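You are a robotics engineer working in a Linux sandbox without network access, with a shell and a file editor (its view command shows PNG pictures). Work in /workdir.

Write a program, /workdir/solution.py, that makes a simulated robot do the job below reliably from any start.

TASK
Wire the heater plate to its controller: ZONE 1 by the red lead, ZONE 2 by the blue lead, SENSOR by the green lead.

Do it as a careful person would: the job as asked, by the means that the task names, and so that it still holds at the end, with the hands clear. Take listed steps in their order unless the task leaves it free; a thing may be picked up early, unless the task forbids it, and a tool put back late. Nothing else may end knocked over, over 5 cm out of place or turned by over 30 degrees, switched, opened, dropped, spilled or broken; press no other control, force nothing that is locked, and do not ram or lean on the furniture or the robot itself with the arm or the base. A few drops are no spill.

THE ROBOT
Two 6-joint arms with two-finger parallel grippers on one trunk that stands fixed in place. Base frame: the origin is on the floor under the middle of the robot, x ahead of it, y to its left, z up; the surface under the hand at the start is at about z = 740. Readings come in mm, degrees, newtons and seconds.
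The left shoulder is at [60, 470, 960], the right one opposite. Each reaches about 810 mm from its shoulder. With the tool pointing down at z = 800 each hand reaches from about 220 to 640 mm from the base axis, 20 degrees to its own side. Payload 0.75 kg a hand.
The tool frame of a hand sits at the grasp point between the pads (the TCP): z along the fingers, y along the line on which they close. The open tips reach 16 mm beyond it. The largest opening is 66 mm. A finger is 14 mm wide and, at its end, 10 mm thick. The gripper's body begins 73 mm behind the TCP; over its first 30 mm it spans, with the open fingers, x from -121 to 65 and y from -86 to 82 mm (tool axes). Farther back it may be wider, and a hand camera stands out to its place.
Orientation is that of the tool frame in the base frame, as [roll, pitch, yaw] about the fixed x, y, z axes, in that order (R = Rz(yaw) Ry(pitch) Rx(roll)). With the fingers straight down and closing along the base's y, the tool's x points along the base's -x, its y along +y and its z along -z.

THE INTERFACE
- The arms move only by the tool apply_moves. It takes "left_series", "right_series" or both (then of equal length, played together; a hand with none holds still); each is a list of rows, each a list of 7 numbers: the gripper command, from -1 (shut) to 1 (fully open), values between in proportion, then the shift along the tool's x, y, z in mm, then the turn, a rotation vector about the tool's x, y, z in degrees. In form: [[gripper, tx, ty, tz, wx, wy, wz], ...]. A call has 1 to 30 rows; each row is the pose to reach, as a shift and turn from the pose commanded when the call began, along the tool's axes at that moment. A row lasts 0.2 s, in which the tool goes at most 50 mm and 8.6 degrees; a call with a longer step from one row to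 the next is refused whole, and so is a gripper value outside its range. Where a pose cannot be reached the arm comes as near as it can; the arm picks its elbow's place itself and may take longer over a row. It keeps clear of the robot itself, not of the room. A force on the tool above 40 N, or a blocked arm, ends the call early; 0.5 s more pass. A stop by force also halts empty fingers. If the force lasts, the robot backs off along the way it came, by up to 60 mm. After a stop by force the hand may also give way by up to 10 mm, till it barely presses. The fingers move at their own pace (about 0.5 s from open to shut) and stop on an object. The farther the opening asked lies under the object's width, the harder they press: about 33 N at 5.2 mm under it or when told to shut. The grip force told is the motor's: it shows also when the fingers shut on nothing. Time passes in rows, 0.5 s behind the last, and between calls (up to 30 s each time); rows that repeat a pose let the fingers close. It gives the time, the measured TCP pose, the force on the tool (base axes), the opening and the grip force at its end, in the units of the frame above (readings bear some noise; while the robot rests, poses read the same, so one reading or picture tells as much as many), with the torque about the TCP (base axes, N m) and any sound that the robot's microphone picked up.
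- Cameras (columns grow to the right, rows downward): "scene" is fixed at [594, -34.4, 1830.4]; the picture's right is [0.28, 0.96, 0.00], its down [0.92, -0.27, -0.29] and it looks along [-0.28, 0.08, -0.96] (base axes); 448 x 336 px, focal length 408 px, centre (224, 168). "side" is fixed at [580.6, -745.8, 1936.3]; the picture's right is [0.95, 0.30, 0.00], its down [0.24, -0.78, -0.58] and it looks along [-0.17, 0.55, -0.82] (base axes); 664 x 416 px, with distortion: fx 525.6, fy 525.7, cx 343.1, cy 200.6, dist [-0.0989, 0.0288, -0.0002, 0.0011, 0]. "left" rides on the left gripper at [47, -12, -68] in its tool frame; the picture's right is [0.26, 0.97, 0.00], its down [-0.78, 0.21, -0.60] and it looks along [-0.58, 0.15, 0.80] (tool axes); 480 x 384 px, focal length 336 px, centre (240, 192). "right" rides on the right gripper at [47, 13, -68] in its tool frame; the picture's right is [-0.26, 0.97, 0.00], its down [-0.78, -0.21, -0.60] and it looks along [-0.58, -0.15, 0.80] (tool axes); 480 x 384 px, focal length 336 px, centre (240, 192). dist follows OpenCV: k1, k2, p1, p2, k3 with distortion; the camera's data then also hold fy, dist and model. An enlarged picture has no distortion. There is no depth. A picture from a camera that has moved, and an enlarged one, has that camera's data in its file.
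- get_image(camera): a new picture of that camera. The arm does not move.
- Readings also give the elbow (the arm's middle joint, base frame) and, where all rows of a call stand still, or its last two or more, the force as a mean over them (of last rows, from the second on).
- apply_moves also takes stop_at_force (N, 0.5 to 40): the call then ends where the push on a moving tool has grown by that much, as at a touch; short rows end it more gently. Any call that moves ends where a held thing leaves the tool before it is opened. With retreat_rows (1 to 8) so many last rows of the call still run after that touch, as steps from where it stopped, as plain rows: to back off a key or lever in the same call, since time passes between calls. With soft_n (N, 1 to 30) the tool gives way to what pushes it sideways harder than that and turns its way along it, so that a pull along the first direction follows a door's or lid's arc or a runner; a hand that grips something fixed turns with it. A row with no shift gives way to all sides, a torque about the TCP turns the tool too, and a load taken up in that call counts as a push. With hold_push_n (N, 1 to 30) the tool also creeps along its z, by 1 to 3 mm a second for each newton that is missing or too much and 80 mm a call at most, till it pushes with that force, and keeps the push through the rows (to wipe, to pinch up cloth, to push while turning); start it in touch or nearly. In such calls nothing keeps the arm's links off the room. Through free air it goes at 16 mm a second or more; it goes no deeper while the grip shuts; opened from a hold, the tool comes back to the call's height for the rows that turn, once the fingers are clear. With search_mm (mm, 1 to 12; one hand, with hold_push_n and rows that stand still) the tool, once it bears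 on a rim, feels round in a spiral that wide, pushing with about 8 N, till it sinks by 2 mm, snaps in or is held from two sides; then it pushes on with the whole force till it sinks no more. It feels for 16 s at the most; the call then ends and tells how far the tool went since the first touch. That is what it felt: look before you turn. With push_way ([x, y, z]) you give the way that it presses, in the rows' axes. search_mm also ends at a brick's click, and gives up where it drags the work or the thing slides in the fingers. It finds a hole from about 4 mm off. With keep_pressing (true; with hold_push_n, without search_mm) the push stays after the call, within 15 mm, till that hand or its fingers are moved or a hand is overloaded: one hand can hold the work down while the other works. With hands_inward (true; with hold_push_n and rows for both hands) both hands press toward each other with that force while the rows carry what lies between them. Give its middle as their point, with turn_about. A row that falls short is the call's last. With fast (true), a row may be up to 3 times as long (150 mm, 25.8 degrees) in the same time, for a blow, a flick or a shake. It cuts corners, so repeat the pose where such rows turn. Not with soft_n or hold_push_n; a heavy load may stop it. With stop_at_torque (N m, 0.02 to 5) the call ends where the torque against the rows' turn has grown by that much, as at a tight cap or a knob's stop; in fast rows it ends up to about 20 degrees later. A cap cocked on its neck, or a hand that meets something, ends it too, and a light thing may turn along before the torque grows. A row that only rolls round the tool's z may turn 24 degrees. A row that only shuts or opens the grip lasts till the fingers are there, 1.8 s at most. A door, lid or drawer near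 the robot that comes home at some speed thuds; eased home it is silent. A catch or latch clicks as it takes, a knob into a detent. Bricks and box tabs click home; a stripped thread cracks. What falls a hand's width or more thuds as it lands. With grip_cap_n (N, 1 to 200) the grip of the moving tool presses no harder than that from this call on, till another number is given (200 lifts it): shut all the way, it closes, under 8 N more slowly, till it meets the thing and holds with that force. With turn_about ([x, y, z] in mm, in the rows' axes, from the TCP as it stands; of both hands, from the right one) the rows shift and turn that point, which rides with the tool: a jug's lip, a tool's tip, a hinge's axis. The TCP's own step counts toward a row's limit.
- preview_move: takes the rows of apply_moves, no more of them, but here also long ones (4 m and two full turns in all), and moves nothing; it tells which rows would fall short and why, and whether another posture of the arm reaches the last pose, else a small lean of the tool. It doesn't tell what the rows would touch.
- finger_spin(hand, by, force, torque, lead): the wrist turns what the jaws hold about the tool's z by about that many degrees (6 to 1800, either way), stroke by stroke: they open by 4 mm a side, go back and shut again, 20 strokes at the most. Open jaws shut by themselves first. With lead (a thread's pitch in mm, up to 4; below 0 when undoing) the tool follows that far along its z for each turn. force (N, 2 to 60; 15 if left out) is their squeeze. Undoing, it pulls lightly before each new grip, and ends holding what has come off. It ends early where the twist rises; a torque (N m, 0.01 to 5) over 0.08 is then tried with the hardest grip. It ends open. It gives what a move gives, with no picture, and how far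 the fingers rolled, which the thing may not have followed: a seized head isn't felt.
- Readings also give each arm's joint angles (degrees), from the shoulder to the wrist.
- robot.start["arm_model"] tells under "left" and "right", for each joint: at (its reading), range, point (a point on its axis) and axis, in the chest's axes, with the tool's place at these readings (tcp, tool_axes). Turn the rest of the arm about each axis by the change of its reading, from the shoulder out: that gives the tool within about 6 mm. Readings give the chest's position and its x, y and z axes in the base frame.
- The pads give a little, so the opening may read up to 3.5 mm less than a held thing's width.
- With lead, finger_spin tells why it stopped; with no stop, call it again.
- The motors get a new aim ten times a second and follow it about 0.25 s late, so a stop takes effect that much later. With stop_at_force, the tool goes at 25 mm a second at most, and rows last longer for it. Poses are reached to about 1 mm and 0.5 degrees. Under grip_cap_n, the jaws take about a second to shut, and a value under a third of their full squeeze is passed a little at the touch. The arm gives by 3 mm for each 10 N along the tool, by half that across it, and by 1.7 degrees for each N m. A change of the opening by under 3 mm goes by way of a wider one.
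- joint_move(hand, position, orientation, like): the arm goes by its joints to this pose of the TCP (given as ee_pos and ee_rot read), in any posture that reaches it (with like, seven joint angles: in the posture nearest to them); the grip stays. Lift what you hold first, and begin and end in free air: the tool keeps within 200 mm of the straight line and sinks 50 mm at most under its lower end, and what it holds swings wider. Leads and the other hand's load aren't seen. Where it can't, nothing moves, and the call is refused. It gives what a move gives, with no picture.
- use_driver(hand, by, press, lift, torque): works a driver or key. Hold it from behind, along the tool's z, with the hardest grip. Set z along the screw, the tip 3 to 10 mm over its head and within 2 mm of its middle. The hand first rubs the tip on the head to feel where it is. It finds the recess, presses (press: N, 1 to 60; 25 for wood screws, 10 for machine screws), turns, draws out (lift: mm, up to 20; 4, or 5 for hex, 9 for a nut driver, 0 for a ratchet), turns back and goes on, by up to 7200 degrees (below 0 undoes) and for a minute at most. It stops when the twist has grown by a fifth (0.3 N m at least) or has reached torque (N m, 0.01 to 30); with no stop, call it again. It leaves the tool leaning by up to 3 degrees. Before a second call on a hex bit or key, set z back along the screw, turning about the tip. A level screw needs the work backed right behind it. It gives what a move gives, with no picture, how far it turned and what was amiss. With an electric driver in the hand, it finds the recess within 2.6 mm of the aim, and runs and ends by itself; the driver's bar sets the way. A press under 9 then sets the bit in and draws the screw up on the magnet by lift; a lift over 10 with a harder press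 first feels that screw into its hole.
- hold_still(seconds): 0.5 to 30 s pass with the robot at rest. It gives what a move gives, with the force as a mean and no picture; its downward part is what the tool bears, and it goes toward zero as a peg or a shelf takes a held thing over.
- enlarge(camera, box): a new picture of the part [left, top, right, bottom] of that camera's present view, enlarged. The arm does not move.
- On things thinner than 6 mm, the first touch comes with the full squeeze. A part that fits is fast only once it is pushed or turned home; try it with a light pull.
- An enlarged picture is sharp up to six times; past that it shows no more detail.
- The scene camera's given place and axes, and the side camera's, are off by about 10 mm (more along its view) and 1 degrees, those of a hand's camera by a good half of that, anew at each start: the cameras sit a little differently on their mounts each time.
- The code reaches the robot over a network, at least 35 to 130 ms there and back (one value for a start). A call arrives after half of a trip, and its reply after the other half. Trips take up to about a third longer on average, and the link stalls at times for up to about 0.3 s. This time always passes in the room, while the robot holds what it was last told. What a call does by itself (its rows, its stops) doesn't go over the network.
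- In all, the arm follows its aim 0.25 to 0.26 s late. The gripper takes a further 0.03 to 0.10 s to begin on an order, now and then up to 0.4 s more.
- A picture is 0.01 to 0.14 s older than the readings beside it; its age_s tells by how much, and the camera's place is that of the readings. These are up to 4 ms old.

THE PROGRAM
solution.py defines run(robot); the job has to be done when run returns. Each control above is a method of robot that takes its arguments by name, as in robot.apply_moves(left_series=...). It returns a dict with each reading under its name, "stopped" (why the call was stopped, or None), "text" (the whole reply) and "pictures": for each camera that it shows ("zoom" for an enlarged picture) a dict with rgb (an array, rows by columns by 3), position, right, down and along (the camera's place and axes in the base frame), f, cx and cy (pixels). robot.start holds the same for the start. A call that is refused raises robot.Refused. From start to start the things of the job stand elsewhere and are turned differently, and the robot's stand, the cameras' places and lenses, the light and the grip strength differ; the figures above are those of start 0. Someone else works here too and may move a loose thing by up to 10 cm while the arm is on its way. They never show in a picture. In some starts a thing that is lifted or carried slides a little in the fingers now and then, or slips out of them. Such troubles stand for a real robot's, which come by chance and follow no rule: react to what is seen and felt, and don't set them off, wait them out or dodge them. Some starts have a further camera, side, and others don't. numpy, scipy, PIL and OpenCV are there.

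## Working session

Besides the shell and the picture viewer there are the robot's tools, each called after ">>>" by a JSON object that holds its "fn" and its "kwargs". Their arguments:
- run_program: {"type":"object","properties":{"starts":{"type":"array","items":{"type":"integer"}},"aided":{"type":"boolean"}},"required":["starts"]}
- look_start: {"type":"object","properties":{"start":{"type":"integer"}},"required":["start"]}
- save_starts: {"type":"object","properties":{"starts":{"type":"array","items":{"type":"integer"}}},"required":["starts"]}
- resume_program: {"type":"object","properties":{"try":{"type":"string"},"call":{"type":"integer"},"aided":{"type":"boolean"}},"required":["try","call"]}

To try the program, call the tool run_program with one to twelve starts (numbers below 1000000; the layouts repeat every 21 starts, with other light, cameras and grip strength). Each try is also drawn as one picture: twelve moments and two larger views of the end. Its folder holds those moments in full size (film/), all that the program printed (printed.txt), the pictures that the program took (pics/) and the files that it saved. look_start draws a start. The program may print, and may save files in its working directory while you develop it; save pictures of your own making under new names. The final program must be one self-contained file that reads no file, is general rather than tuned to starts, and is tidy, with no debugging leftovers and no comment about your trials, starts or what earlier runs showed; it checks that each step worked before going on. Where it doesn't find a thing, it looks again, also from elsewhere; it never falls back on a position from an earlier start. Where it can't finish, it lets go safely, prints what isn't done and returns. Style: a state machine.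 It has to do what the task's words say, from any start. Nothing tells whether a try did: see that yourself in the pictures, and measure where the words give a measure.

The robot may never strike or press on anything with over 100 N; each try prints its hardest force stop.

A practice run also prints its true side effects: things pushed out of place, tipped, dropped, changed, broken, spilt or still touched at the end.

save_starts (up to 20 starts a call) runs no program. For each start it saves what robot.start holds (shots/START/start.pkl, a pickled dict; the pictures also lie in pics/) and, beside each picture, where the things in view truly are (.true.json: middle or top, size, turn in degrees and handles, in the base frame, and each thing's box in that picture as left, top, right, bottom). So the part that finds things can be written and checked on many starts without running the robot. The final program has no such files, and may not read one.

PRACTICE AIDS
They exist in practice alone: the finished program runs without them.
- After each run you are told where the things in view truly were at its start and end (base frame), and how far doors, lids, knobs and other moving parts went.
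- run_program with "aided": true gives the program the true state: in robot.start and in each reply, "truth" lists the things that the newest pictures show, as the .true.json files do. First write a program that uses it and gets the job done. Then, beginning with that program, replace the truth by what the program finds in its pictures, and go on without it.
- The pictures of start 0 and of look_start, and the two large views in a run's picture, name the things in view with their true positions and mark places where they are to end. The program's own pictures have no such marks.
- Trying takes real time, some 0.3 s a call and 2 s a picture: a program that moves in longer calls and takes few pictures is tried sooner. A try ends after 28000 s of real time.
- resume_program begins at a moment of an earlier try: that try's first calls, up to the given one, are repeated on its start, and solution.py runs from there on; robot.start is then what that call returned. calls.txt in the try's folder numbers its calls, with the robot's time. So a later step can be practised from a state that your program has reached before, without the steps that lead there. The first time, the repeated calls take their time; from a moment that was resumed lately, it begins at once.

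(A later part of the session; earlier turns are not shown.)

```bash
cd /workdir/dev && cat arm.py plan.py
```

```text
# Degrees by which each joint trails its command before its friction lets it follow.
PLAY = np.array([0.22, 1.0, 0.6, 0.25, 0.35, 0.25])
# Degrees by which each joint gives for each N m.
GIVE = np.array([0.33, 0.22, 0.14, 0.8, 0.33, 0.5])
FULL_OPENING = 66.0
POINTING_DOWN = np.diag([-1.0, 1.0, -1.0])


class Stopped(Exception):
    """A move ended before its goal."""


def leaning(tilt):
    """Fingers down, their tips swung forward by tilt."""
    return turn([0, -tilt, 0]) @ POINTING_DOWN


def picture_pose(picture):
    axes = np.array([picture["right"], picture["down"], picture["along"]]).T
    return Pose(Rotation.from_matrix(axes).as_matrix(), picture["position"])


class Link:
    """The robot, its latest readings and what it has heard."""

    def __init__(self, robot):
        self.robot, self.reading, self.heard = robot, robot.start, ""

    def play(self, hand, rows):
        self.reading = self.robot.apply_moves(**{hand + "_series": rows})
        self.heard += str(self.reading.get("heard") or "")
        return self.reading["stopped"]


class Arm:
    """One arm with its camera. Poses are the tool's true ones, as far as they are known."""

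    def __init__(self, link, name):
        start = link.reading
        self.link, self.name = link, name
        self.side = 1 if name == "left" else -1
        self.chain = Chain(start["arm_model"][name], Pose(np.array(start["chest axes"]).T, start["chest position"]))
        self.error = Pose()
        self.commanded = self.last_look = self.read
        self.lead = np.zeros(6)
        self.grip = 1.0
        self.open_pictures = [start["pictures"][name]]
        self.mount = self.read.inv() @ picture_pose(self.open_pictures[0])

    @property
    def joints(self):
        return np.array(self.link.reading[self.name + "_joint angles"])[self.chain.used]

    @property
    def read(self):
        return self.chain.forward(self.joints)[0]

    @property
    def tool(self):
        read = self.read
        return Pose(read.R @ self.error.R, read.p + self.error.p)

    @property
    def opening(self):
        return self.link.reading[self.name + "_grip_width"]

    def nudge(self, shift, rotvec):
        self.error = self.error.moved(shift, self.read.R.T @ rotvec)

    def as_read(self, tool):
        return Pose(tool.R @ self.error.R.T, tool.p - self.error.p)

    def reaches(self, tool):
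        joints, miss = self.chain.inverse(self.as_read(tool), self.chain.rest)
        return miss < 1 and np.abs(joints[:, None] - self.chain.limits).min() > 4

    def play(self, rows):
        stopped = self.link.play(self.name, rows)
        if stopped:
            self.commanded, self.lead = self.read, np.zeros(6)
            raise Stopped(stopped)

    def command(self, aims):
        """Commands these sets of joint angles, one after the other."""
        poses = [self.commanded]
        for aim in aims:
            poses += steps(poses[-1], self.chain.forward(aim)[0], 45, 8)
        for first in range(1, len(poses), 30):
            part = poses[first:first + 30]
            rows = [self.commanded.inv() @ pose for pose in part]
            rows = [[float(x) for x in (self.grip, *row.p, *turn_of(row.R))] for row in rows]
            self.play(rows)
            self.commanded = part[-1]

    def move(self, *goals, pace=30.0, way=None):
        """Goes through the goals in straight lines, leading each joint by its play.

        With way, the last goal is reached so that the arm is ready to go on in that direction.
        """
        joints, last, aims = self.joints, self.read, []
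        self.commanded = self.chain.forward(joints + self.lead)[0]
        for goal in map(self.as_read, goals):
            for pose in steps(last, goal, pace, 6):
                ahead = self.chain.inverse(pose, joints)[0]
                self.lead = np.where(np.abs(ahead - joints) > 0.03, np.sign(ahead - joints) * PLAY, self.lead)
                joints = ahead
                aims.append(joints + self.lead)
            last = goal
        if way is not None:
            self.lead = np.sign(np.linalg.solve(self.chain.forward(joints)[1], np.r_[way, 0, 0, 0])) * PLAY
            aims[-1:] = [joints + self.lead * share for share in (-1.8, -1.8, -1.8, -0.5, 0.3, 0.75, 1)]
        self.command(aims)

    def press(self, goal, force):
        """Goes on to a near goal, and bears on what it meets there with that force."""
        joints = self.chain.inverse(self.as_read(goal), self.joints)[0]
        torques = np.degrees(self.chain.forward(joints)[1][:3].T @ force) / 1000
        self.command([joints + self.lead + GIVE * torques])

    def relax(self):
        self.lead = np.zeros(6)
        self.command([self.joints])

    def set_opening(self, width):
        grip = float(np.clip(2 * width / FULL_OPENING - 1, -1, 1))
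        if grip != self.grip:
            self.grip = grip
            self.play([[grip, 0, 0, 0, 0, 0, 0]])

    def calibrate(self):
        mount, quality = calibrate_mount(self.open_pictures, self.mount, self.opening)
        if quality > 0.5:
            self.mount = mount

    def picture(self):
        return self.link.robot.get_image(camera=self.name)["pictures"][self.name]

    def view_of(self, picture):
        view = View(picture, self.tool @ self.mount)
        view.hidden = finger_mask(view, self.tool, self.opening)
        return view

    def look(self):
        return self.view_of(self.picture())


def block(low, high):
    """Points that fill a box."""
    spans = [np.linspace(a, b, int(np.ceil((b - a) / 24)) + 1) for a, b in zip(low, high)]
    return np.array(list(itertools.product(*spans)))


# The hand behind its fingers, in the tool frame: rail, housing, its stalk, camera and wrist.
HAND_BODY = np.concatenate([
    block((-22, -86, -100), (22, 86, -73)), block((-119, -22, -130), (-72, 22, -87)),
    block((-72, -10, -128), (-30, 10, -108)), block((40, -26, -90), (65, 26, -68)),
    block((-32, -32, -200), (32, 32, -100))])
FINGER_BODY = np.concatenate([FINGER_TIP, np.add(FINGER_TIP, FINGER_WAIST) / 2, FINGER_WAIST, FINGER_ROOT])

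PICK_OPENING = 34.0
TIP_SETBACK = 9.0
TIP_RISE = 2.0
HOVER = Pose(p=(25, 0, -100))
CARRY_Z = TABLE_Z + 100
SKEWS_AND_ROLLS = ((0, 0), (-16, 0), (16, 0), (0, -12), (0, 12))
TILTS = (4, 10, 16, 22, 28, 34, 40, 45)


def clearance(devices, tool, opening):
    """The hand's least distance from the table and the devices. The fingers may come nearer."""
    body = tool(HAND_BODY)
    fingers = tool(np.concatenate([on_finger(FINGER_BODY, side, opening) for side in (-1, 1)]))
    return min(body[:, 2].min() - TABLE_Z, *(min(d.gap(body), d.gap(fingers) + 12) for d in devices))


def stand_clearance(tool):
    """The hand's distance from the robot's trunk and from the beam that bears its arms."""
    x, _, z = tool(HAND_BODY).T
    return np.minimum(x - 125, np.maximum(x - 182, z - 865)).min()


def rolled(degrees):
    return Pose(turn([degrees, 0, 0]))


class Grasp:
    """A way to take a plug by its barrel: the hand tilted along it, perhaps askew, rolled or facing its tail."""

    def __init__(self, tilt, skew=0, roll=0, backward=False):
        self.tilt, self.angles = tilt, np.array([tilt, skew, roll, 180 * backward])
        R = turn([0, 0, 180 * backward]) @ leaning(tilt)
        tips = np.array(FINGER_TIP) @ R.T
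        rise = max(TIP_RISE, 1 + PICK_OPENING / 2 * abs(np.sin(np.radians(roll))))
        self.hold = Pose(R, (-TIP_SETBACK - tips[:, 0].max(), 0, rise - PLUG_RADIUS - tips[:, 2].min()))
        pivot = Pose(p=(-TIP_SETBACK - 5, 0, 0))
        self.swing = pivot @ Pose(turn([0, 0, skew])) @ pivot.inv() @ rolled(roll)
        self.awkwardness = ((tilt - 25) / 14) ** 2 + (skew / 10) ** 2 + (roll / 6) ** 2 + 14 * backward

    def at(self, plug):
        return plug @ self.swing @ self.hold

    def settled(self, plug):
        """How a plug between the open fingers will sit once they have shut on it."""
        held = plug @ self.swing
        return Pose(held.R, held.p * [1, 0, 1])

    def unlike(self, other):
        return np.abs(self.angles - other.angles).sum() > 6


def pose_cost(arm, devices, tool, opening, longest):
    """Grows as a pose stretches the arm, straightens its wrist or brings the hand close to something."""
    stretch = arm.chain.stretch(tool)
    if stretch > longest:
        return np.inf
    gap, (bend, roll) = clearance(devices, tool, opening), arm.chain.wrist_angles(tool)
    margins = np.array([longest - stretch, stretch - 185, gap - 6, bend - 9, 110 - roll, stand_clearance(tool)])
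    if margins.min() < 0:
        return np.inf
    return np.sum((np.maximum([120, 40, 18, 14, 50, 25] - margins, 0) / [42, 25, 6, 7, 28, 12]) ** 2)


def pick_cost(arm, devices, grasp, plug):
    tool = grasp.at(plug)
    return grasp.awkwardness + sum(0.5 * pose_cost(arm, devices, pose, PICK_OPENING, 596) for pose in (tool, tool @ HOVER))


def best_roll(arm, devices, hold, socket):
    """The cost of plugging in with this hold, and the roll about the socket's axis that serves best."""
    return min(((roll / 22) ** 2 + pose_cost(arm, devices, socket @ rolled(roll) @ hold, 28, 576), roll)
               for roll in range(-42, 43, 7))


def plug_in_options(arms, devices, socket):
    options = [(best_roll(arm, devices, Grasp(tilt).hold, socket)[0], arm, tilt) for arm in arms for tilt in TILTS[2:]]
    return [option for option in options if np.isfinite(option[0])]


def cheapest(choices, possible=lambda *choice: True):
    """Of tuples that begin with a cost, the rest of the cheapest possible one."""
    for cost, *choice in sorted(choices, key=lambda c: c[0]):
        if np.isfinite(cost) and possible(*choice):
            return choice
    return None


def pick_choices(arms_and_grasps, devices, plug, failed):
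    """Those of them that can take the plug and aren't like one that failed, with their costs."""
    choices = [(pick_cost(arm, devices, grasp, plug), arm, grasp) for arm, grasp in arms_and_grasps
               if all(arm is not other_arm or grasp.unlike(other) for other_arm, other in failed)]
    return sorted((choice for choice in choices if np.isfinite(choice[0])), key=lambda choice: choice[0])


def plan_direct(options, devices, plug, failed):
    """The arm and grasp that take the plug straight to its socket, or None."""
    choices = [(onward + cost, arm, grasp) for onward, arm, tilt in options
               for cost, _, grasp in pick_choices([(arm, Grasp(tilt, *how)) for how in SKEWS_AND_ROLLS], devices, plug, failed)]
    return cheapest(choices, lambda arm, grasp: arm.reaches(grasp.at(plug)))


def spot_cost(spot, plug, obstacles):
    crowding = sum(np.exp(-(distance(spot, other) / 60) ** 2) for other in obstacles)
    return 10 * crowding + distance(spot, plug) / 150 + angle_between(spot, plug) / 45


def table_spots():
    grid = itertools.product(range(320, 441, 40), range(-320, 321, 40), (-35, 0, 35))
    return [level((x, y, LYING_Z), yaw) for x, y, yaw in grid]


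def plan_relay(arms, options, devices, plug, failed, obstacles):
    """An arm, a grasp and a free spot on the table from which the plug can then go straight to its socket."""
    grasps = [Grasp(tilt, *how, backward) for tilt, how, backward in itertools.product(TILTS, SKEWS_AND_ROLLS, (False, True))]
    picks = pick_choices(itertools.product(arms, grasps), devices, plug, failed)
    picks = list(itertools.islice((pick for pick in picks if pick[1].reaches(pick[2].at(plug))), 10))
    ways_on = [(cost, arm, Grasp(tilt)) for cost, arm, tilt in options]
    choices = []
    for spot in table_spots():
        onward = min(cost + pick_cost(arm, devices, grasp, spot) for cost, arm, grasp in ways_on)
        if np.isfinite(onward):
            onward += spot_cost(spot, plug, obstacles)
            choices += [(cost + onward + pose_cost(arm, devices, spot @ grasp.hold, PICK_OPENING, 590), arm, grasp, spot)
                        for cost, arm, grasp in picks]
    return cheapest(choices, lambda arm, grasp, spot: arm.reaches(spot @ grasp.hold))


def spot_near(arm, devices, held, obstacles):
    """A free spot on the table for the plug in this hand."""
    plug = arm.tool @ held
    return min(table_spots(), key=lambda spot: spot_cost(spot, plug, obstacles) + max(60 - min(d.gap([spot.p]) for d in devices), 0)
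               + min(pose_cost(arm, devices, spot @ held.inv(), PICK_OPENING, 590), 1000))


def route(arm, devices, goal):
    """Poses that lead to the goal over the leads and round the devices."""
    start = arm.tool
    wanted = min(25, *(clearance(devices, pose, arm.opening) - 2 for pose in (start, goal)))
    routes = []
    for rise, back in ((0, 0), (0, 50), (0, 100), (60, 0), (60, 80), (0, 150), (130, 0), (130, 100)):
        height = max(start.p[2], goal.p[2], CARRY_Z) + rise
        middle = between(start, goal, 0.5).moved((-back, 0, 0))
        poses = [Pose(pose.R, (*pose.p[:2], height)) for pose in (start, middle, goal)] + [goal]
        passed = [pose for a, b in zip([start] + poses, poses) for pose in steps(a, b, 20, 10)]
        gap = min(min(clearance(devices, pose, arm.opening) - wanted, 598 - arm.chain.stretch(pose),
                      stand_clearance(pose) + 10, arm.chain.wrist_angles(pose)[0] - 7) for pose in passed)
        if gap >= 0:
            return poses
        routes.append((-gap, poses))
    return cheapest(routes)[0]


def viewpoint(arm, devices, device, swing):
    """A pose from which the hand's camera sees a whole face beyond the finger tips."""
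    middle = device.pose((0, 0, 12))
    choices = []
    for yaw, tilt, away in itertools.product(range(-45, 46, 15), (25, 35, 45), (230, 270, 310)):
        R = turn([0, 0, device.pose.yaw + yaw]) @ leaning(tilt)
        tool = Pose(R, middle - R @ (arm.mount.p + away * unit(np.array([-0.3, 0.08 * arm.side, 0.95]))))
        cost = ((yaw - swing) / 20) ** 2 + ((tilt - 35) / 12) ** 2 + (away - 230) / 50
        choices.append((cost + 0.3 * pose_cost(arm, devices, tool, FULL_OPENING, 590), tool))
    choice = cheapest(choices, arm.reaches)
    return choice and choice[0]
```

```bash
cd /workdir/dev && cat geo.py hand.py plug.py
```

```text
import collections
import contextlib
import copy
import itertools

import cv2
import numpy as np
from scipy.ndimage import gaussian_filter1d, map_coordinates
from scipy.spatial.transform import Rotation

TABLE_Z = 740.0
UP = np.array([0.0, 0.0, 1.0])


def unit(v):
    return v / np.maximum(np.linalg.norm(v, axis=-1, keepdims=True), 1e-9)


def turn(rotvec):
    return Rotation.from_rotvec(rotvec, degrees=True).as_matrix()


def turn_of(matrix):
    return Rotation.from_matrix(matrix).as_rotvec(degrees=True)


class Pose:
    """A rigid transform: rotation R and place p."""

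    def __init__(self, R=None, p=(0, 0, 0)):
        self.R = np.eye(3) if R is None else np.array(R, float)
        self.p = np.array(p, float)

    def __matmul__(self, other):
        return Pose(self.R @ other.R, self(other.p))

    def __call__(self, points):
        return np.asarray(points, float) @ self.R.T + self.p

    def inv(self):
        return Pose(self.R.T, -self.R.T @ self.p)

    def moved(self, shift=(0, 0, 0), rotvec=(0, 0, 0)):
        """Shifted, and turned about its own origin, in the outer frame's axes."""
        return Pose(turn(rotvec) @ self.R, self.p + shift)

    def way_to(self, other):
        """The shift and turn with which moved gives the other pose."""
        return np.r_[other.p - self.p, turn_of(other.R @ self.R.T)]

    @property
    def yaw(self):
        return np.degrees(np.arctan2(self.R[1, 0], self.R[0, 0]))


def level(place, yaw):
    return Pose(turn([0, 0, yaw]), place)


def between(a, b, share):
    return a.moved(*np.split(a.way_to(b) * share, 2))


def steps(a, b, mm, degrees):
    """Poses from a to b, no farther apart than that."""
    shift, rotvec = np.split(a.way_to(b), 2)
    count = int(np.ceil(max(np.linalg.norm(shift) / mm, np.linalg.norm(rotvec) / degrees, 1)))
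    return [between(a, b, (k + 1) / count) for k in range(count)]


def distance(a, b):
    return np.linalg.norm(a.p - b.p)


def angle_between(a, b):
    """Degrees between the x axes of two poses."""
    return np.degrees(np.arccos(np.clip(a.R[:, 0] @ b.R[:, 0], -1, 1)))


def unrolled(pose, up):
    """The pose turned about its x until its z is nearest to up."""
    left = unit(np.cross(up, pose.R[:, 0]))
    return Pose(np.c_[pose.R[:, 0], left, np.cross(pose.R[:, 0], left)], pose.p)


class View:
    """A picture together with the pose of its camera."""

    def __init__(self, picture, pose):
        self.picture = picture
        self.rgb = picture["rgb"].astype(np.float32)
        self.grey = self.rgb.mean(2)
        self.f = picture["f"]
        self.centre = np.array([picture["cx"], picture["cy"]]) - 0.5
        self.pose = pose
        self.hidden = np.zeros(self.grey.shape, bool)

    def project(self, points):
        q = (np.asarray(points, float) - self.pose.p) @ self.pose.R
        return q[..., :2] / np.maximum(q[..., 2:], 1.0) * self.f + self.centre

    def depth(self, points):
        return (np.asarray(points, float) - self.pose.p) @ self.pose.R[:, 2]

    def ray(self, pixels):
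        q = (np.asarray(pixels, float) - self.centre) / self.f
        return np.concatenate([q, np.ones_like(q[..., :1])], -1) @ self.pose.R.T

    def on_level(self, pixels, z):
        ray = self.ray(pixels)
        return self.pose.p + ray * (z - self.pose.p[2]) / np.minimum(ray[..., 2:], -1e-3)

    def sees(self, pixels, hidden=None):
        rows, cols = self.grey.shape
        x, y = np.moveaxis(np.round(pixels).astype(int), -1, 0)
        inside = (x >= 1) & (x < cols - 1) & (y >= 1) & (y < rows - 1)
        hidden = self.hidden if hidden is None else hidden
        return inside & ~hidden[y.clip(0, rows - 1), x.clip(0, cols - 1)]


def sample(image, pixels):
    return map_coordinates(image, [pixels[..., 1], pixels[..., 0]], order=1, mode="nearest")


def edge_offsets(image, pixels, normals, reach, polarity):
    """How far along each normal the best edge lies, and its step in value.

    A polarity of 1 asks for a rise along the normal, -1 for a fall, 0 for either.
    """
    steps = np.arange(-reach - 2, reach + 2.01, 0.5)
    profile = sample(image, pixels[:, None] + steps[:, None] * normals[:, None])
    slope = gaussian_filter1d(profile, 1.6, axis=1, order=1, mode="nearest") * 6
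    polarity = np.broadcast_to(polarity, len(pixels))[:, None]
    slope = np.where(polarity == 0, np.abs(slope), slope * polarity)
    peak = (slope[:, 1:-1] >= slope[:, :-2]) & (slope[:, 1:-1] > slope[:, 2:])
    liked = slope[:, 1:-1] * peak * np.exp(-0.5 * (steps[1:-1] / (reach + 1)) ** 2)
    liked[:, :3] = liked[:, -3:] = 0
    best = liked.argmax(1) + 1
    rows = np.arange(len(pixels))
    a, b, c = slope[rows, best - 1], slope[rows, best], slope[rows, best + 1]
    fine = np.clip(0.5 * (a - c) / np.minimum(a - 2 * b + c, -1e-6), -0.5, 0.5)
    return steps[best] + 0.5 * fine, np.where(liked.max(1) > 0, b, 0)


def variances(*spread):
    return np.diag(np.square(np.array(spread, float)))


def fit_pose(pose, match, prior, covariance, reaches, noise=1.0):
    """Moves a model until its outline lies on the edges found by match(pose, reach).

    match yields (view, model points, image normals, edge pixels). The prior's covariance is
    in mm along and degrees about the outer axes; noise is an edge's error in pixels. Returns
    the pose, its covariance and the number of edge points that agree with it.
    """
    weight = np.linalg.inv(covariance)
    info, agreeing = weight, 0
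    for reach in reaches:
        matches = [m for m in match(pose, reach) if len(m[1])]
        for scale in (reach, 0.5 * reach, max(0.25 * reach, 0.6), max(0.15 * reach, 0.5)):
            off = pose.way_to(prior)
            info, pull, agreeing = weight.copy(), weight @ off, 0
            for view, points, normals, found in matches:
                world = pose(points)
                pixels = view.project(world)
                miss = ((found - pixels) * normals).sum(1)
                along = np.c_[view.f * normals, -((pixels - view.centre) * normals).sum(1)]
                push = (along / view.depth(world)[:, None]) @ view.pose.R.T
                jacobian = np.c_[push, np.radians(np.cross(world - pose.p, push))]
                trust = 1.0 / (1 + (miss / scale) ** 2) ** 2 / max(scale, noise) ** 2
                info += jacobian.T @ (jacobian * trust[:, None])
                pull += jacobian.T @ (miss * trust)
                agreeing += int((np.abs(miss) < 1.0).sum())
            step = np.linalg.solve(info, pull)
            pose = pose.moved(step[:3], step[3:])
    return pose, np.linalg.inv(info), agreeing


def line_points(a, b, count):
    a, b = np.array(a, float), np.array(b, float)
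    share = (np.arange(count)[:, None] + 0.5) / count
    return a + (b - a) * share, np.tile(unit(b - a), (count, 1))


def image_normals(view, world, tangents, outward):
    """Pixels of outline points, and unit normals there on the side of outward."""
    pixels = view.project(world)
    along = unit(view.project(world + 0.1 * tangents) - pixels)
    normals = np.c_[-along[:, 1], along[:, 0]]
    side = ((view.project(world + 0.1 * outward) - pixels) * normals).sum(1)
    return pixels, normals * np.where(side < 0, -1, 1)[:, None]


def fill_hull(mask, pixels):
    hull = cv2.convexHull(np.round(np.clip(pixels, -4000, 4000)).astype(np.int32))
    cv2.fillConvexPoly(mask, hull, 1)


def grown(mask, by):
    disc = cv2.getStructuringElement(cv2.MORPH_ELLIPSE, (2 * by + 1, 2 * by + 1))
    return cv2.dilate(mask.astype(np.uint8), disc) > 0


# A finger in the tool frame, with its pad at y = 0 and its back toward +y.
FINGER_EDGES = (
    ((7.2, 2.4, 16), (13.5, 14.8, -14), (1, 0.5, 0), 16),
    ((7.2, 0, 16), (-2.4, 0, 16), (0, -1, 1), 8),
    ((-2.4, 0, 16), (-12.65, 2.7, -14), (-1, -1, 0), 16),
)
FINGER_TIP = ((7.2, 0, 16), (7.2, 2.4, 16), (-2.4, 0, 16), (-2.4, 2.4, 16))
FINGER_WAIST = ((17.7, 23.1, -34), (17.7, 4.0, -34), (-19.5, 4.0, -34), (-19.5, 23.1, -34))
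FINGER_ROOT = tuple((x, y, z) for x, z in ((23.5, -44), (23.5, -58), (-26, -44), (-26, -58)) for y in (5, 27))


def on_finger(points, side, opening):
    return (np.asarray(points, float) + [0, opening / 2, 0]) * [1, side, 1]


def finger_mask(view, tool, opening, margin=4):
    mask = np.zeros(view.grey.shape, np.uint8)
    for side, part in itertools.product((-1, 1), (FINGER_TIP, FINGER_ROOT)):
        fill_hull(mask, view.project(tool(on_finger(FINGER_WAIST + part, side, opening))))
    return grown(mask, margin)


def calibrate_mount(pictures, mount, opening):
    """The camera's pose in the tool frame, from the outline of the open fingers."""
    parts = []
    for side in (-1, 1):
        for a, b, outward, count in FINGER_EDGES:
            points, tangents = line_points(on_finger(a, side, opening), on_finger(b, side, opening), count)
            parts.append((points, tangents, np.tile(np.multiply(outward, [1, side, 1]), (count, 1))))
    points, tangents, outward = (np.concatenate(x) for x in zip(*parts))
    view = View(pictures[0], Pose(mount.R))
    brightest = np.max([p["rgb"].mean(2) for p in pictures], 0).astype(np.float32)
    nominal = Pose(p=-mount.p)

    blurred = cv2.GaussianBlur(np.log(brightest + 20), (0, 0), 2)
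    _, normals = image_normals(view, nominal(points), tangents, outward)
    span = np.arange(-14, 14.1, 1.0)
    shifts = np.array(list(itertools.product(span, span, span[::2])))
    pixels = view.project(nominal(points) + shifts[:, None])
    step = sample(blurred, pixels + 4 * normals) - sample(blurred, pixels - 4 * normals)
    guess = nominal.moved(shifts[np.minimum(step, 0.8).sum(1).argmax()])

    def match(pose, reach):
        pixels, normals = image_normals(view, pose(points), tangents, outward)
        offsets, strength = edge_offsets(brightest, pixels, normals, reach, 1)
        good = view.sees(pixels) & (strength > 8)
        yield view, points[good], normals[good], (pixels + offsets[:, None] * normals)[good]

    pose, _, agreeing = fit_pose(guess, match, nominal, variances(10, 10, 10, 0.5, 0.5, 0.5), (8, 5, 3, 2))
    return pose.inv() @ view.pose, agreeing / len(points)


# A plug's frame lies in the front of its barrel, with x toward the pin. Outlines are (x, radius).
PLUG_RADIUS = 9.5
PIN_LENGTH = 12.0
LYING_Z = TABLE_Z + PLUG_RADIUS
BARREL = ((0, 8.8), (-0.8, 9.5), (-28, 9.5), (-32, 7.0))
BOOT = ((-32, 4.9), (-44, 3.9))
PIN = ((0, 5.0), (PIN_LENGTH, 5.0))
TINTS = {"red": (1, -1.35, 0), "blue": (0, -0.9, 1), "green": (-0.6, 1, -0.45)}


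def rings(outline, count=48):
    angle = np.linspace(0, 2 * np.pi, count, endpoint=False)
    return np.concatenate([np.c_[np.full(count, x), r * np.cos(angle), r * np.sin(angle)] for x, r in outline])


def tint(view, colour):
    """How much of a lead's colour each pixel has."""
    return np.maximum(view.rgb @ np.array(TINTS[colour], np.float32), 0)


def colour_mask(view, colour):
    return tint(view, colour) > 0.24 * view.rgb.max(2) + 4


def silhouette(view, pose, outline, count):
    """Model points spread evenly round a turned body's outline, and their image normals."""
    points = rings(outline)
    pixels = view.project(pose(points))
    order = cv2.convexHull(pixels.astype(np.float32), returnPoints=False)[:, 0]
    order = np.r_[order, order[0]]
    points, pixels = points[order], pixels[order]
    way = np.r_[0, np.cumsum(np.linalg.norm(np.diff(pixels, axis=0), axis=1))]
    at = (np.arange(count) + 0.5) / count * way[-1]
    piece = np.searchsorted(way, at) - 1
    share = ((at - way[piece]) / (way[piece + 1] - way[piece]))[:, None]
    along = unit(pixels[piece + 1] - pixels[piece])
    normals = np.c_[along[:, 1], -along[:, 0]]
    normals *= np.sign(((pixels[piece] - pixels.mean(0)) * normals).sum(1))[:, None]
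    return points[piece] + (points[piece + 1] - points[piece]) * share, normals


def boot_seam(view, pose, count):
    """The arc where the dark boot meets the barrel, as seen from behind, with normals toward the boot."""
    eye = pose.inv()(view.pose.p)
    angle = np.arctan2(eye[2], eye[1]) + np.radians(np.linspace(-85, 85, count))
    radial = np.c_[0 * angle, np.cos(angle), np.sin(angle)]
    points = np.array([BOOT[0][0], 0, 0]) + BOOT[0][1] * radial
    tangents = np.cross([1, 0, 0], radial)
    return points, image_normals(view, pose(points), tangents @ pose.R.T, -radial @ pose.R.T)[1]


def fit_plug(view, colour, guess, covariance, reaches):
    """A plug's pose from its barrel's outline, with the share of that outline that agrees."""
    image, mask = tint(view, colour), colour_mask(view, colour).astype(np.float32)
    counts = []

    def edges(pose, points, normals, reach, hidden):
        pixels = view.project(pose(points))
        offsets, strength = edge_offsets(image, pixels, normals, reach, -1)
        found = pixels + offsets[:, None] * normals
        good = view.sees(found, hidden) & (strength > 4)
        good &= (sample(mask, found - 2.5 * normals) > 0.5) & (sample(mask, found + 3.5 * normals) < 0.5)
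        counts.append(len(points))
        return view, points[good], normals[good], found[good]

    def match(pose, reach):
        counts.clear()
        behind = pose.inv()(view.pose.p)[0] - BOOT[0][0]
        covered = np.zeros(image.shape, np.uint8)
        fill_hull(covered, view.project(pose(rings(BOOT if behind < 16 else PIN, 16))))
        yield edges(pose, *silhouette(view, pose, BARREL, 100), reach, view.hidden | grown(covered, 2))
        if behind < -0.5 * view.depth(pose.p) and view.depth(pose.p) < 0.6 * view.f:
            yield edges(pose, *boot_seam(view, pose, 24), reach, view.hidden)

    pose, _, agreeing = fit_pose(guess, match, guess, covariance, reaches)
    return pose, agreeing / sum(counts)


def track_plug(view, colour, guess, covariance):
    """The pose of a plug that is within some millimetres of the guess, or None."""
    reaches = np.maximum(np.array([6, 4, 2, 1, 0]) * view.f / view.depth(guess.p), 2)
    pose, quality = fit_plug(view, colour, guess, covariance, reaches)
    return pose if quality > 0.3 else None


def find_plugs(view, colour):
    """The poses of the plugs of one colour that lie in full view."""
    mask = colour_mask(view, colour)
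    gap = cv2.distanceTransform(np.pad(mask, 1).astype(np.uint8), cv2.DIST_L2, 5)[1:-1, 1:-1]
    grid = np.stack(np.meshgrid(np.arange(mask.shape[1]), np.arange(mask.shape[0])), -1)
    ground = view.on_level(grid, LYING_Z)
    scale = view.f / view.depth(ground)
    thick = np.where((gap > 2.5) & (scale > 0.4), gap / scale, 0)
    colourful = mask.astype(np.float32)
    found = []
    for _ in range(5):
        row, col = np.unravel_index(thick.argmax(), thick.shape)
        if thick[row, col] < 5.0:
            break
        middle, size = ground[row, col], scale[row, col]
        thick[np.linalg.norm(grid - [col, row], axis=-1) < 24 * size] = 0
        if view.hidden[row, col]:
            continue
        guess = best_plug_guess(view, colourful, middle)
        pose = track_plug(view, colour, guess, variances(60, 60, 0.05 * view.depth(middle), 4, 4, 30))
        if pose and view.sees(view.project(pose([(8, 0, 0), (-40, 0, 0)]))).all():
            found.append(pose)
    return found


def best_plug_guess(view, colourful, middle):
    """The level pose near a coloured blob that best explains barrel, boot and lead."""
    barrel = np.array([(x, y, 0) for x in (-3, -9, -16, -23, -28) for y in (-6, 0, 6)], float)
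    beside = np.array([(x, y, 0) for x in (-5, -14, -24) for y in (-15, 15)] + [(8, 0, 0), (16, 0, 0)], float)
    boot = np.array([(x, 0, 0) for x in (-38, -40.5, -43)], float)
    lead = np.array([(x, 0, -0.5) for x in (-50, -54)], float)
    poses = [level(middle, yaw) @ Pose(p=(16 + shift, 0, 0))
             for yaw in range(0, 360, 8) for shift in (-8, -4, 0, 4, 8)]

    def at(points):
        return view.project(np.array([pose(points) for pose in poses]))

    around = np.median(sample(view.grey, at(beside)))
    dark = np.clip(2 - 3 * view.rgb.max(2) / (around + 1), 0, 1) * ~view.hidden
    score = (2 * sample(colourful, at(barrel)).mean(1) - sample(colourful, at(beside)).mean(1)
             + sample(dark, at(boot)).mean(1) + 0.4 * sample(colourful, at(lead)).mean(1))
    return poses[score.argmax()]
```

```bash
cd /workdir/dev && cat face.py kin.py world.py dbg.py pics.py
```

```text
# A face's frame lies in its middle socket, with x into the device, y to the left and z up.
SOCKET_Z = TABLE_Z + 44.5
SOCKET_PITCH = 63.0
SOCKETS = np.array([(0, SOCKET_PITCH, 0), (0, 0, 0), (0, -SOCKET_PITCH, 0)])
DISC_RADIUS, RIM_RADIUS = 11.7, 14.35


class FaceModel:
    """The printed front of a device: its edges, and the look of one socket."""

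    def __init__(self, dark, bottom, top):
        self.dark = dark
        parts = []
        angle = np.linspace(0, 2 * np.pi, 40, endpoint=False)
        radial = np.c_[0 * angle, np.cos(angle), np.sin(angle)]
        round_way = np.c_[0 * angle, -np.sin(angle), np.cos(angle)]

        def add(points, tangents, outward, polarity):
            parts.append((points, tangents, np.broadcast_to(outward, points.shape), np.full(len(points), polarity)))

        for socket in SOCKETS:
            add(socket + DISC_RADIUS * radial, round_way, radial, 1)
            if dark:
                add(socket + RIM_RADIUS * radial, round_way, radial, -1)
                continue
            for side in (-1, 1):
                add(*line_points(socket + (0, side * 25.3, 43), socket + (0, side * 25.3, 64), 5), (0, side, 0), 1)
            for z, side in ((39.9, -1), (67.1, 1)):
                add(*line_points(socket + (0, -22, z), socket + (0, 22, z), 7), (0, 0, side), 1)
        for side in (-1, 1):
            add(*line_points((0, side * 99.8, bottom + 6), (0, side * 99.8, top - 6), 12), (0, side, 0), 0)
        add(*line_points((0, -92, bottom), (0, 92, bottom), 24), (0, 0, -1), 1 if dark else -1)
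        self.points, self.tangents, self.outward, self.polarity = (np.concatenate(x) for x in zip(*parts))

        radius = np.hypot(*np.meshgrid(np.arange(-18, 19), np.arange(-18, 19)))
        shades = (0, 1, 0.1) if dark else (0, 0.7, 1)
        look = np.select([radius < DISC_RADIUS, radius < RIM_RADIUS], shades[:2], shades[2])
        self.socket_look = cv2.GaussianBlur(look.astype(np.float32), (0, 0), 1.2)


def lead_mask(view):
    return grown(np.any([colour_mask(view, colour) for colour in TINTS], 0), 2)


def face_edges(view, model, pose):
    return image_normals(view, pose(model.points), model.tangents @ pose.R.T, model.outward @ pose.R.T)


def fit_face(view, model, guess, prior, covariance, reaches, noise=1.0):
    """A face's pose, its covariance, and how many of the edge points in view agree, of how many."""
    hidden = view.hidden | lead_mask(view)

    def match(pose, reach):
        pixels, normals = face_edges(view, model, pose)
        offsets, strength = edge_offsets(view.grey, pixels, normals, reach, model.polarity)
        found = pixels + offsets[:, None] * normals
        good = view.sees(pixels, hidden) & view.sees(found, hidden) & (strength > 2 + 0.06 * sample(view.grey, found))
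        yield view, model.points[good], normals[good], found[good]

    pose, covariance, agreeing = fit_pose(guess, match, prior, covariance, reaches, noise)
    return pose, covariance, agreeing, view.sees(view.project(pose(model.points)), hidden).sum()


def track_face(view, model, prior, covariance):
    """As fit_face, for a face that is known to about a centimetre."""
    hidden = view.hidden | lead_mask(view)
    blurred = cv2.GaussianBlur(np.log(view.grey + 10), (0, 0), 1.5)
    _, normals = face_edges(view, model, prior)
    span = np.linspace(-3, 3, 21) * np.sqrt(np.trace(covariance[:3, :3]) / 3).clip(1.5, 5)
    shifts = np.array(list(itertools.product(span, span, [0]))) @ view.pose.R.T
    pixels = view.project(prior(model.points) + shifts[:, None])
    step = (sample(blurred, pixels + 2.5 * normals) - sample(blurred, pixels - 2.5 * normals)) * model.polarity
    guess = prior.moved(shifts[(np.clip(step, -0.5, 0.5) * view.sees(pixels, hidden)).sum(1).argmax()])
    return fit_face(view, model, guess, prior, covariance, (6, 4, 3, 2), noise=2.5)


def flatten(view, pose, ys, zs):
    """The picture as it lies on the plane x = 0 of pose, seen from the front, and where it is in view."""
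    y, z = np.meshgrid(ys, zs)
    world = pose(np.stack([0 * y, y, z], -1))
    pixels = view.project(world).astype(np.float32)
    image = cv2.remap(view.grey, pixels, None, cv2.INTER_LINEAR, borderMode=cv2.BORDER_REPLICATE)
    return image, view.sees(pixels) & (view.depth(world) > 30)


def socket_candidates(view, model):
    """Places that look like a socket, as (likeness, place, yaw), best first."""
    found = []
    for yaw, distance in itertools.product((-30, -15, 0, 15, 30), 110 * 1.11 ** np.arange(17)):
        plane = level((*view.pose.p[:2], SOCKET_Z), yaw) @ Pose(p=(distance, 0, 0))
        ys = np.arange(0.9 * distance + 20, -0.9 * distance - 20, -1.0)
        zs = np.arange(32 + 0.12 * distance, -32 - 0.12 * distance, -1.0)
        image, seen = flatten(view, plane, ys, zs)
        likeness = cv2.matchTemplate(image, model.socket_look, cv2.TM_CCOEFF_NORMED)
        contrast = cv2.matchTemplate(image, model.socket_look, cv2.TM_CCOEFF)
        likeness *= seen[18:-18, 18:-18] & (contrast > 800)
        peaks = (likeness > 0.5) & (likeness == cv2.dilate(likeness, np.ones((15, 15))))
        for row, col in zip(*np.nonzero(peaks)):
            found.append((likeness[row, col], plane((0, ys[col + 18], zs[row + 18])), yaw))
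    distinct = []
    for candidate in sorted(found, key=lambda c: -c[0]):
        pixel = view.project(candidate[1])
        if all(np.linalg.norm(pixel - view.project(c[1])) > 12 for c in distinct):
            distinct.append(candidate)
    return distinct[:8]


def pose_from_sockets(view, start, slots, pixels):
    """A nearly upright face whose sockets of these slots lie at these pixels."""
    def match(pose, reach):
        for normal in np.eye(2):
            yield view, SOCKETS[slots], np.tile(normal, (len(slots), 1)), pixels

    return fit_pose(start, match, start, variances(15, 15, 15, 3, 3, 15), (40, 20, 6))[0]


def find_face(view, model):
    """The pose of the face, wherever it is in the view, or None."""
    candidates = socket_candidates(view, model)
    guesses = []
    for (_, place, yaw), slot in itertools.product(candidates[:4], range(3)):
        start = level(place, yaw) @ Pose(p=-SOCKETS[slot])
        slots, pixels = [slot], [view.project(place)]
        for other in set(range(3)) - {slot}:
            expected = view.project(start(SOCKETS[other]))
            misses = [np.linalg.norm(view.project(c[1]) - expected) for c in candidates]
            if min(misses) < 0.4 * np.linalg.norm(expected - pixels[0]) / abs(other - slot):
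                slots.append(other)
                pixels.append(view.project(candidates[np.argmin(misses)][1]))
        guesses.append(pose_from_sockets(view, start, slots, np.array(pixels)))
    best, most = None, 0
    for guess in guesses:
        size = view.f / view.depth(guess.p)
        prior = level((*guess.p[:2], SOCKET_Z), guess.yaw)
        reaches = np.maximum(np.array([5, 4, 3, 2, 1, 0]) * size, 2)
        pose, _, agreeing, seen = fit_face(view, model, guess, prior, variances(40, 40, 20, 4, 4, 20), reaches)
        if agreeing > max(most, 70, 0.6 * seen) and pose.R[2, 2] > np.cos(np.radians(12)):
            best, most = pose, agreeing
    return best


GLYPH_WIDTHS = {"Z": 61, "O": 78, "N": 72, "E": 67, "S": 67, "R": 72, " ": 28, "1": 56, "2": 56}


def lettering(text):
    """A word in bold capitals, light on dark."""
    cells = []
    for letter in text:
        cell = np.zeros((72, GLYPH_WIDTHS[letter]), np.float32)
        if letter != " ":
            ink = cv2.putText(np.zeros((160, 160), np.uint8), letter, (20, 130), cv2.FONT_HERSHEY_SIMPLEX, 4, 255, 14)
            x, y, width, height = cv2.boundingRect(ink)
            drawn = cell[:, 5:-18] if letter == "1" else cell[:, 5:-5]
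            drawn[:] = cv2.resize(ink[y:y + height, x:x + width], drawn.shape[::-1], interpolation=cv2.INTER_AREA)
        if letter == "1":
            cell[-11:, 6:-3] = 255
        cells.append(cell)
    return np.pad(np.hstack(cells), ((14, 14), (0, 0)))


def read_labels(view, model, face, labels):
    """The socket that bears each label, or None if the print isn't clear."""
    looks = [[cv2.GaussianBlur(cv2.resize(word, size, interpolation=cv2.INTER_AREA), (0, 0), 1.2)
              for size in itertools.product(range(121, 140, 3), (30, 35))] for word in map(lettering, labels)]
    likeness = np.zeros((len(labels), len(SOCKETS)))
    for slot, socket in enumerate(SOCKETS):
        image, seen = flatten(view, face @ Pose(p=socket), np.arange(31, -31, -0.4), np.arange(36, 15, -0.4))
        if seen.mean() > 0.9:
            image = image if model.dark else -image
            likeness[:, slot] = [max(cv2.matchTemplate(image, look, cv2.TM_CCOEFF_NORMED).max() for look in sizes)
                                 for sizes in looks]
    rows = np.arange(len(labels))
    second, best = sorted(itertools.permutations(rows), key=lambda slots: likeness[rows, slots].sum())[-2:]
    margin = likeness[rows, best].sum() - likeness[rows, second].sum()
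    return SOCKETS[list(best)] if likeness[rows, best].min() > 0.55 and margin > 0.04 else None


class Chain:
    """An arm's kinematics, from the robot's own model of it."""

    def __init__(self, model, chest):
        self.used = [i for i, axis in enumerate(model["axis"]) if np.linalg.norm(axis) > 0.5]
        self.rest = np.array(model["at"])[self.used]
        self.limits = np.array(model["range"])[self.used]
        self.points = chest(np.array(model["point"])[self.used])
        self.axes = unit(np.array(model["axis"])[self.used]) @ chest.R.T
        axes = Rotation.from_matrix(np.array(model["tool_axes"]).T).as_matrix()
        self.tool = chest @ Pose(axes, model["tcp"])
        self.shoulder = self.points[1]
        self.wrist = self.tool.inv()(self.points[4])
        self.upper_arm, self.forearm = np.linalg.norm(np.diff(self.points[[1, 2, 4]], axis=0), axis=1)

    def stretch(self, tool):
        """How far the wrist is from the shoulder."""
        return np.linalg.norm(tool(self.wrist) - self.shoulder)

    def wrist_angles(self, tool):
        """By how many degrees the wrist is bent, and the forearm rolled, with the elbow up."""
        along, stretch = unit(tool(self.wrist) - self.shoulder), self.stretch(tool)
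        under = unit(along * along[2] - UP)
        dip = np.arccos(np.clip((stretch ** 2 + self.forearm ** 2 - self.upper_arm ** 2) / (2 * stretch * self.forearm), -1, 1))
        a, b, aside = np.array([along, under, np.cross(along, under)]) @ tool.R[:, 2]
        ahead, inward = a * np.cos(dip) + b * np.sin(dip), b * np.cos(dip) - a * np.sin(dip)
        return np.degrees([np.arccos(np.clip(ahead, -1, 1)), np.arctan2(abs(aside), inward)])

    def forward(self, joints):
        """The tool's pose, and its motion (mm, degrees) for each degree of each joint."""
        carried, points, axes = Pose(), [], []
        for point, axis, angle in zip(self.points, self.axes, joints - self.rest):
            points.append(carried(point))
            axes.append(carried.R @ axis)
            R = turn(axis * angle)
            carried = carried @ Pose(R, point - R @ point)
        tool = carried @ self.tool
        return tool, np.r_[np.radians(np.cross(axes, tool.p - np.array(points))).T, np.array(axes).T]

    def inverse(self, target, joints):
        """Joint angles near the given ones that reach the target, and by how much they miss it."""
        scale = np.array([1, 1, 1, 4, 4, 4.0])
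        for _ in range(25):
            tool, jacobian = self.forward(joints)
            miss = tool.way_to(target) * scale
            if np.linalg.norm(miss) < 0.02:
                break
            jacobian = jacobian * scale[:, None]
            step = np.linalg.solve(jacobian.T @ jacobian + 0.02 * np.eye(6), jacobian.T @ miss)
            joints = np.clip(joints + step * min(1, 20 / np.abs(step).max()), *self.limits.T)
        return joints, np.linalg.norm(miss)


class Device:
    """A box with three labelled sockets in its front."""

    def __init__(self, name, model, size):
        self.name, self.model = name, model
        depth, width, height = size
        self.box = np.array([(0, -width / 2, TABLE_Z - SOCKET_Z), (depth, width / 2, TABLE_Z + height - SOCKET_Z)])
        self.pose = None
        self.sockets = {}
        self.seated = set()

    def nudge(self, shift, rotvec):
        if self.pose is not None:
            self.pose = self.pose.moved(shift, rotvec)

    def socket(self, colour):
        return self.pose @ Pose(p=self.sockets[colour])

    def gap(self, points):
        """The least distance of the points from the box and the plugs in it; negative inside."""
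        if self.pose is None:
            return np.inf
        points = self.pose.inv()(points)
        outside = np.maximum(self.box[0] - points, points - self.box[1])
        gaps = [np.linalg.norm(np.maximum(outside, 0), axis=1) + np.minimum(outside.max(1), 0)]
        for colour in self.seated:
            offset = points - self.sockets[colour]
            offset[:, 0] -= offset[:, 0].clip(-50, 0)
            gaps.append(np.linalg.norm(offset, axis=1) - PLUG_RADIUS)
        return np.min(gaps)


class Belief:
    """A Kalman filter over the poses of the devices and the errors in the hands' readings."""

    def __init__(self, arms, devices):
        self.rows = {member: slice(6 * k, 6 * k + 6) for k, member in enumerate(arms + devices)}
        self.covariance = np.kron(np.eye(len(self.rows)), variances(5, 5, 5, 3, 3, 3))

    def place(self, device, seen):
        """Starts afresh with a device that stands on the table about where it was seen."""
        device.pose = level((*seen.p[:2], SOCKET_Z), seen.yaw)
        rows = self.rows[device]
        self.covariance[rows] = self.covariance[:, rows] = 0
        self.covariance[rows, rows] = variances(25, 25, 0.5, 0.2, 0.2, 10)

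    def observe(self, arm, device, view, seen=None):
        """Corrects hand and device by a picture of the face; False if the face isn't where expected."""
        shift, rotvec = map(np.linalg.norm, np.split(arm.last_look.way_to(arm.read), 2))
        drift = [min(0.6 + 0.025 * shift + 0.06 * rotvec, 5)] * 3 + [min(0.15 + 0.005 * shift + 0.025 * rotvec, 2.5)] * 3
        self.covariance[self.rows[arm], self.rows[arm]] += variances(*drift)
        arm.last_look = arm.read

        effect = np.zeros((6, len(self.covariance)))
        effect[:, self.rows[device]] = np.eye(6)
        effect[:, self.rows[arm]] = -np.eye(6)
        effect[:, self.rows[arm]][:3, 3:] = np.radians(np.cross(np.eye(3), device.pose.p - arm.tool.p))
        before = effect @ self.covariance @ effect.T
        if seen is None:
            pose, after, agreeing, in_view = track_face(view, device.model, device.pose, before)
        else:
            pose, after, agreeing, in_view = fit_face(view, device.model, seen, device.pose, before, (3, 2, 2), 2.5)
        if agreeing < max(16, 0.55 * in_view):
            return False

        gain = self.covariance @ effect.T @ np.linalg.inv(before)
        change = gain @ device.pose.way_to(pose)
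        self.covariance -= gain @ (before - after) @ gain.T
        for member, rows in self.rows.items():
            member.nudge(*np.split(change[rows], 2))
        view.pose = arm.tool @ arm.mount
        return True


# ---- debugging (not part of the final program)
import pickle, functools, traceback, time
np.set_printoptions(precision=1, suppress=True, linewidth=250)
LOG = []; OUT = open('log.txt', 'w'); CUR = {}
def say(*a): print(*a, file=OUT); OUT.flush()
def hook(owner, name):
    def deco(f):
        old = owner[name] if isinstance(owner, dict) else getattr(owner, name)
        new = functools.wraps(old)(lambda *a, **k: f(old, *a, **k))
        if isinstance(owner, dict): owner[name] = new
        else: setattr(owner, name, new)
    return deco
def P(p): return None if p is None else (p.R.copy(), p.p.copy())
def truth(name, near):
    c = sorted([t for t in CUR.get('truth') or [] if t['name'] == name], key=lambda t: np.linalg.norm(np.array(t['centre']) - near))
    return 'T%s y%d t%d' % (np.array(c[0]['centre']), c[0]['yaw'] + 90, c[0]['tilt'] - 90) if c else ''
def desc(p): return '%s y%.1f t%.1f' % (p((-16, 0, 0)), p.yaw, np.degrees(np.arcsin(p.R[2, 0])))
for n in [n for n in vars(Wiring) if n in 'calibrate survey choose search plan hover descend grip set_down carry align push release verify recover inspect finish clear'.split()]:
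    @hook(Wiring, n)
    def _(old, w, n=n):
        CUR['w'] = w; CUR['state'] = n; j = w.job
        say('%s %.0fs call %d' % (n.upper(), w.link.reading['time_s'], CUR.get('calls', 0)), *((j.colour, j.device.name) if j and n in ('plan', 'search', 'recover') else ()),
            *((j.arm.name, j.grasp.angles, j.spot and j.spot.p) if n == 'hover' else ()), *((j.roll, 'D%.0f' % j.arm.chain.stretch(j.arm.tool), j.arm.joints) if n == 'align' else ()))
        CUR.setdefault('states', collections.Counter())[n] += 1
        if CUR.get('pic', 0) > 150 and n != 'finish': say('CAP'); print('CAP'); return w.finish
        try: return old(w)
        except Exception as e: say('  !!', type(e).__name__, str(e)[:200]); raise
@hook(Link, 'play')
def _(old, link, hand, rows, **k):
    CUR['calls'] = CUR.get('calls', 0) + 1
    r = old(link, hand, rows, **k); R = link.reading; CUR['truth'] = R.get('truth')
    if len(rows) == 1 and rows[0][0] == -1 and not any(rows[0][1:]): say('  width', R[hand + '_grip_width'])
    if R.get('heard') or r: say('  heard', R.get('heard'), (r or '')[:90])
    return r
@hook(Arm, 'command')
def _(old, arm, aims, **k):
    q0 = arm.joints
    try: return old(arm, aims, **k)
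    finally:
        R = arm.link.reading; w = CUR['w']
        LOG.append(('move', arm.name, dict(state=CUR['state'], q0=q0, aims=np.array(aims), q=arm.joints, F=R[arm.name + '_wrist_force'], t=R['time_s'], stopped=R['stopped'], ee=R[arm.name + '_ee_pos'])))
        if CUR['state'] == 'push': say('   off', w.job.offset(), 'F', np.array(R[arm.name + '_wrist_force']) @ w.job.socket.R, arm.opening, truth(w.job.colour + ' plug', w.job.socket.p))
@hook(Arm, 'picture')
def _(old, arm):
    CUR['calls'] = CUR.get('calls', 0) + 1
    reply = arm.link.robot.get_image(camera=arm.name); p = reply['pictures'][arm.name]; CUR['truth'] = reply.get('truth'); w = CUR['w']; j = w.job
    CUR['pic'] = CUR.get('pic', -1) + 1
    LOG.append(('pic', arm.name, dict(n=CUR['pic'], state=CUR['state'], picture=p, truth=CUR['truth'], tool=P(arm.tool), read=P(arm.read), mount=P(arm.mount), opening=arm.opening, q=arm.joints,
        faces=[P(d.pose) for d in w.devices], colour=j and j.colour, plug=j and P(j.plug), held=j and P(j.held), device=j and w.devices.index(j.device))))
    return p
@hook(Wiring, 'see_plug')
def _(old, w, *a):
    r = old(w, *a); j = w.job
    say('  #%d plug' % CUR['pic'], r, desc(j.plug), 'miss', j.plug.R.T @ (j.arm.tool.p - j.grasp.at(j.plug).p), truth(j.colour + ' plug', j.plug.p)); return r
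@hook(globals(), 'fit_plug')
def _(old, *a, **k):
    r = old(*a, **k); CUR['q'] = r[1]; return r
@hook(Wiring, 'see_held')
def _(old, w, *a):
    r = old(w, *a); j = w.job; d = j.grasp.hold @ j.held
    say('  #%d held' % CUR['pic'], r, j.arm.opening, d.p, turn_of(d.R), 'q%.2f' % CUR['q'], truth(j.colour + ' plug', j.arm.tool.p)); return r
@hook(globals(), 'track_plug')
def _(old, *a):
    r = old(*a); CUR['tp'] = r; return r
@hook(Wiring, 'see_socket')
def _(old, w, view, device, colour):
    r = old(w, view, device, colour); say('  #%d socket' % CUR['pic'], colour, colour in device.seated, CUR['tp'] and device.socket(colour).inv()(CUR['tp'].p), 'q%.2f' % CUR['q'], truth(colour + ' plug', device.socket(colour).p)); return r
@hook(globals(), 'fit_face')
def _(old, *a, **k):
    r = old(*a, **k); CUR['face'] = r[2:]; return r
@hook(Belief, 'observe')
def _(old, b, arm, device, *a):
    r = old(b, arm, device, *a); j = CUR['w'].job
    say('  #%d face' % CUR['pic'], r, '%d/%d' % CUR['face'], device.pose.p, '%.1f' % device.pose.yaw, 'err', arm.error.p, turn_of(arm.error.R), *(('off', j.offset()) if CUR['state'] == 'align' else ())); return r
@hook(globals(), 'calibrate_mount')
def _(old, *a):
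    r = old(*a); say('  mount', r[0].p, turn_of(r[0].R @ a[1].R.T), round(r[1], 2)); return r
@hook(Wiring, 'note_plugs')
def _(old, w, *a):
    old(w, *a); say('  #%d loose' % CUR['pic'], {c[0]: [(int(p.p[0]), int(p.p[1]), int(p.yaw)) for p in v] for c, v in w.loose.items()})
@hook(globals(), 'run')
def _(old, robot):
    try: old(robot)
    except Exception: say(traceback.format_exc()); raise
    finally:
        pickle.dump(LOG, open('log.pkl', 'wb')); s = CUR['states']
        print('pics', CUR['pic'], {k: s[k] for k in ('search', 'hover', 'grip', 'set_down', 'push', 'recover', 'clear', 'inspect') if s[k]})
import sys; from tl import *
L=loadlog(sys.argv[1]); pics={d['n']:(h,d) for k,h,d in L if k=='pic'}
want=[]
for a in sys.argv[3:]:
    if '-' in a: lo,hi=a.split('-'); want+=range(int(lo),int(hi)+1)
    else: want.append(int(a))
want=[n for n in want if n in pics]
mont([(255*(pics[n][1]['picture']['rgb']/255.)**0.8).astype(np.uint8) for n in want],int(sys.argv[2]),'/workdir/dev/v.png',['%d %s %s'%(n,pics[n][0],pics[n][1]['state']) for n in want])
```

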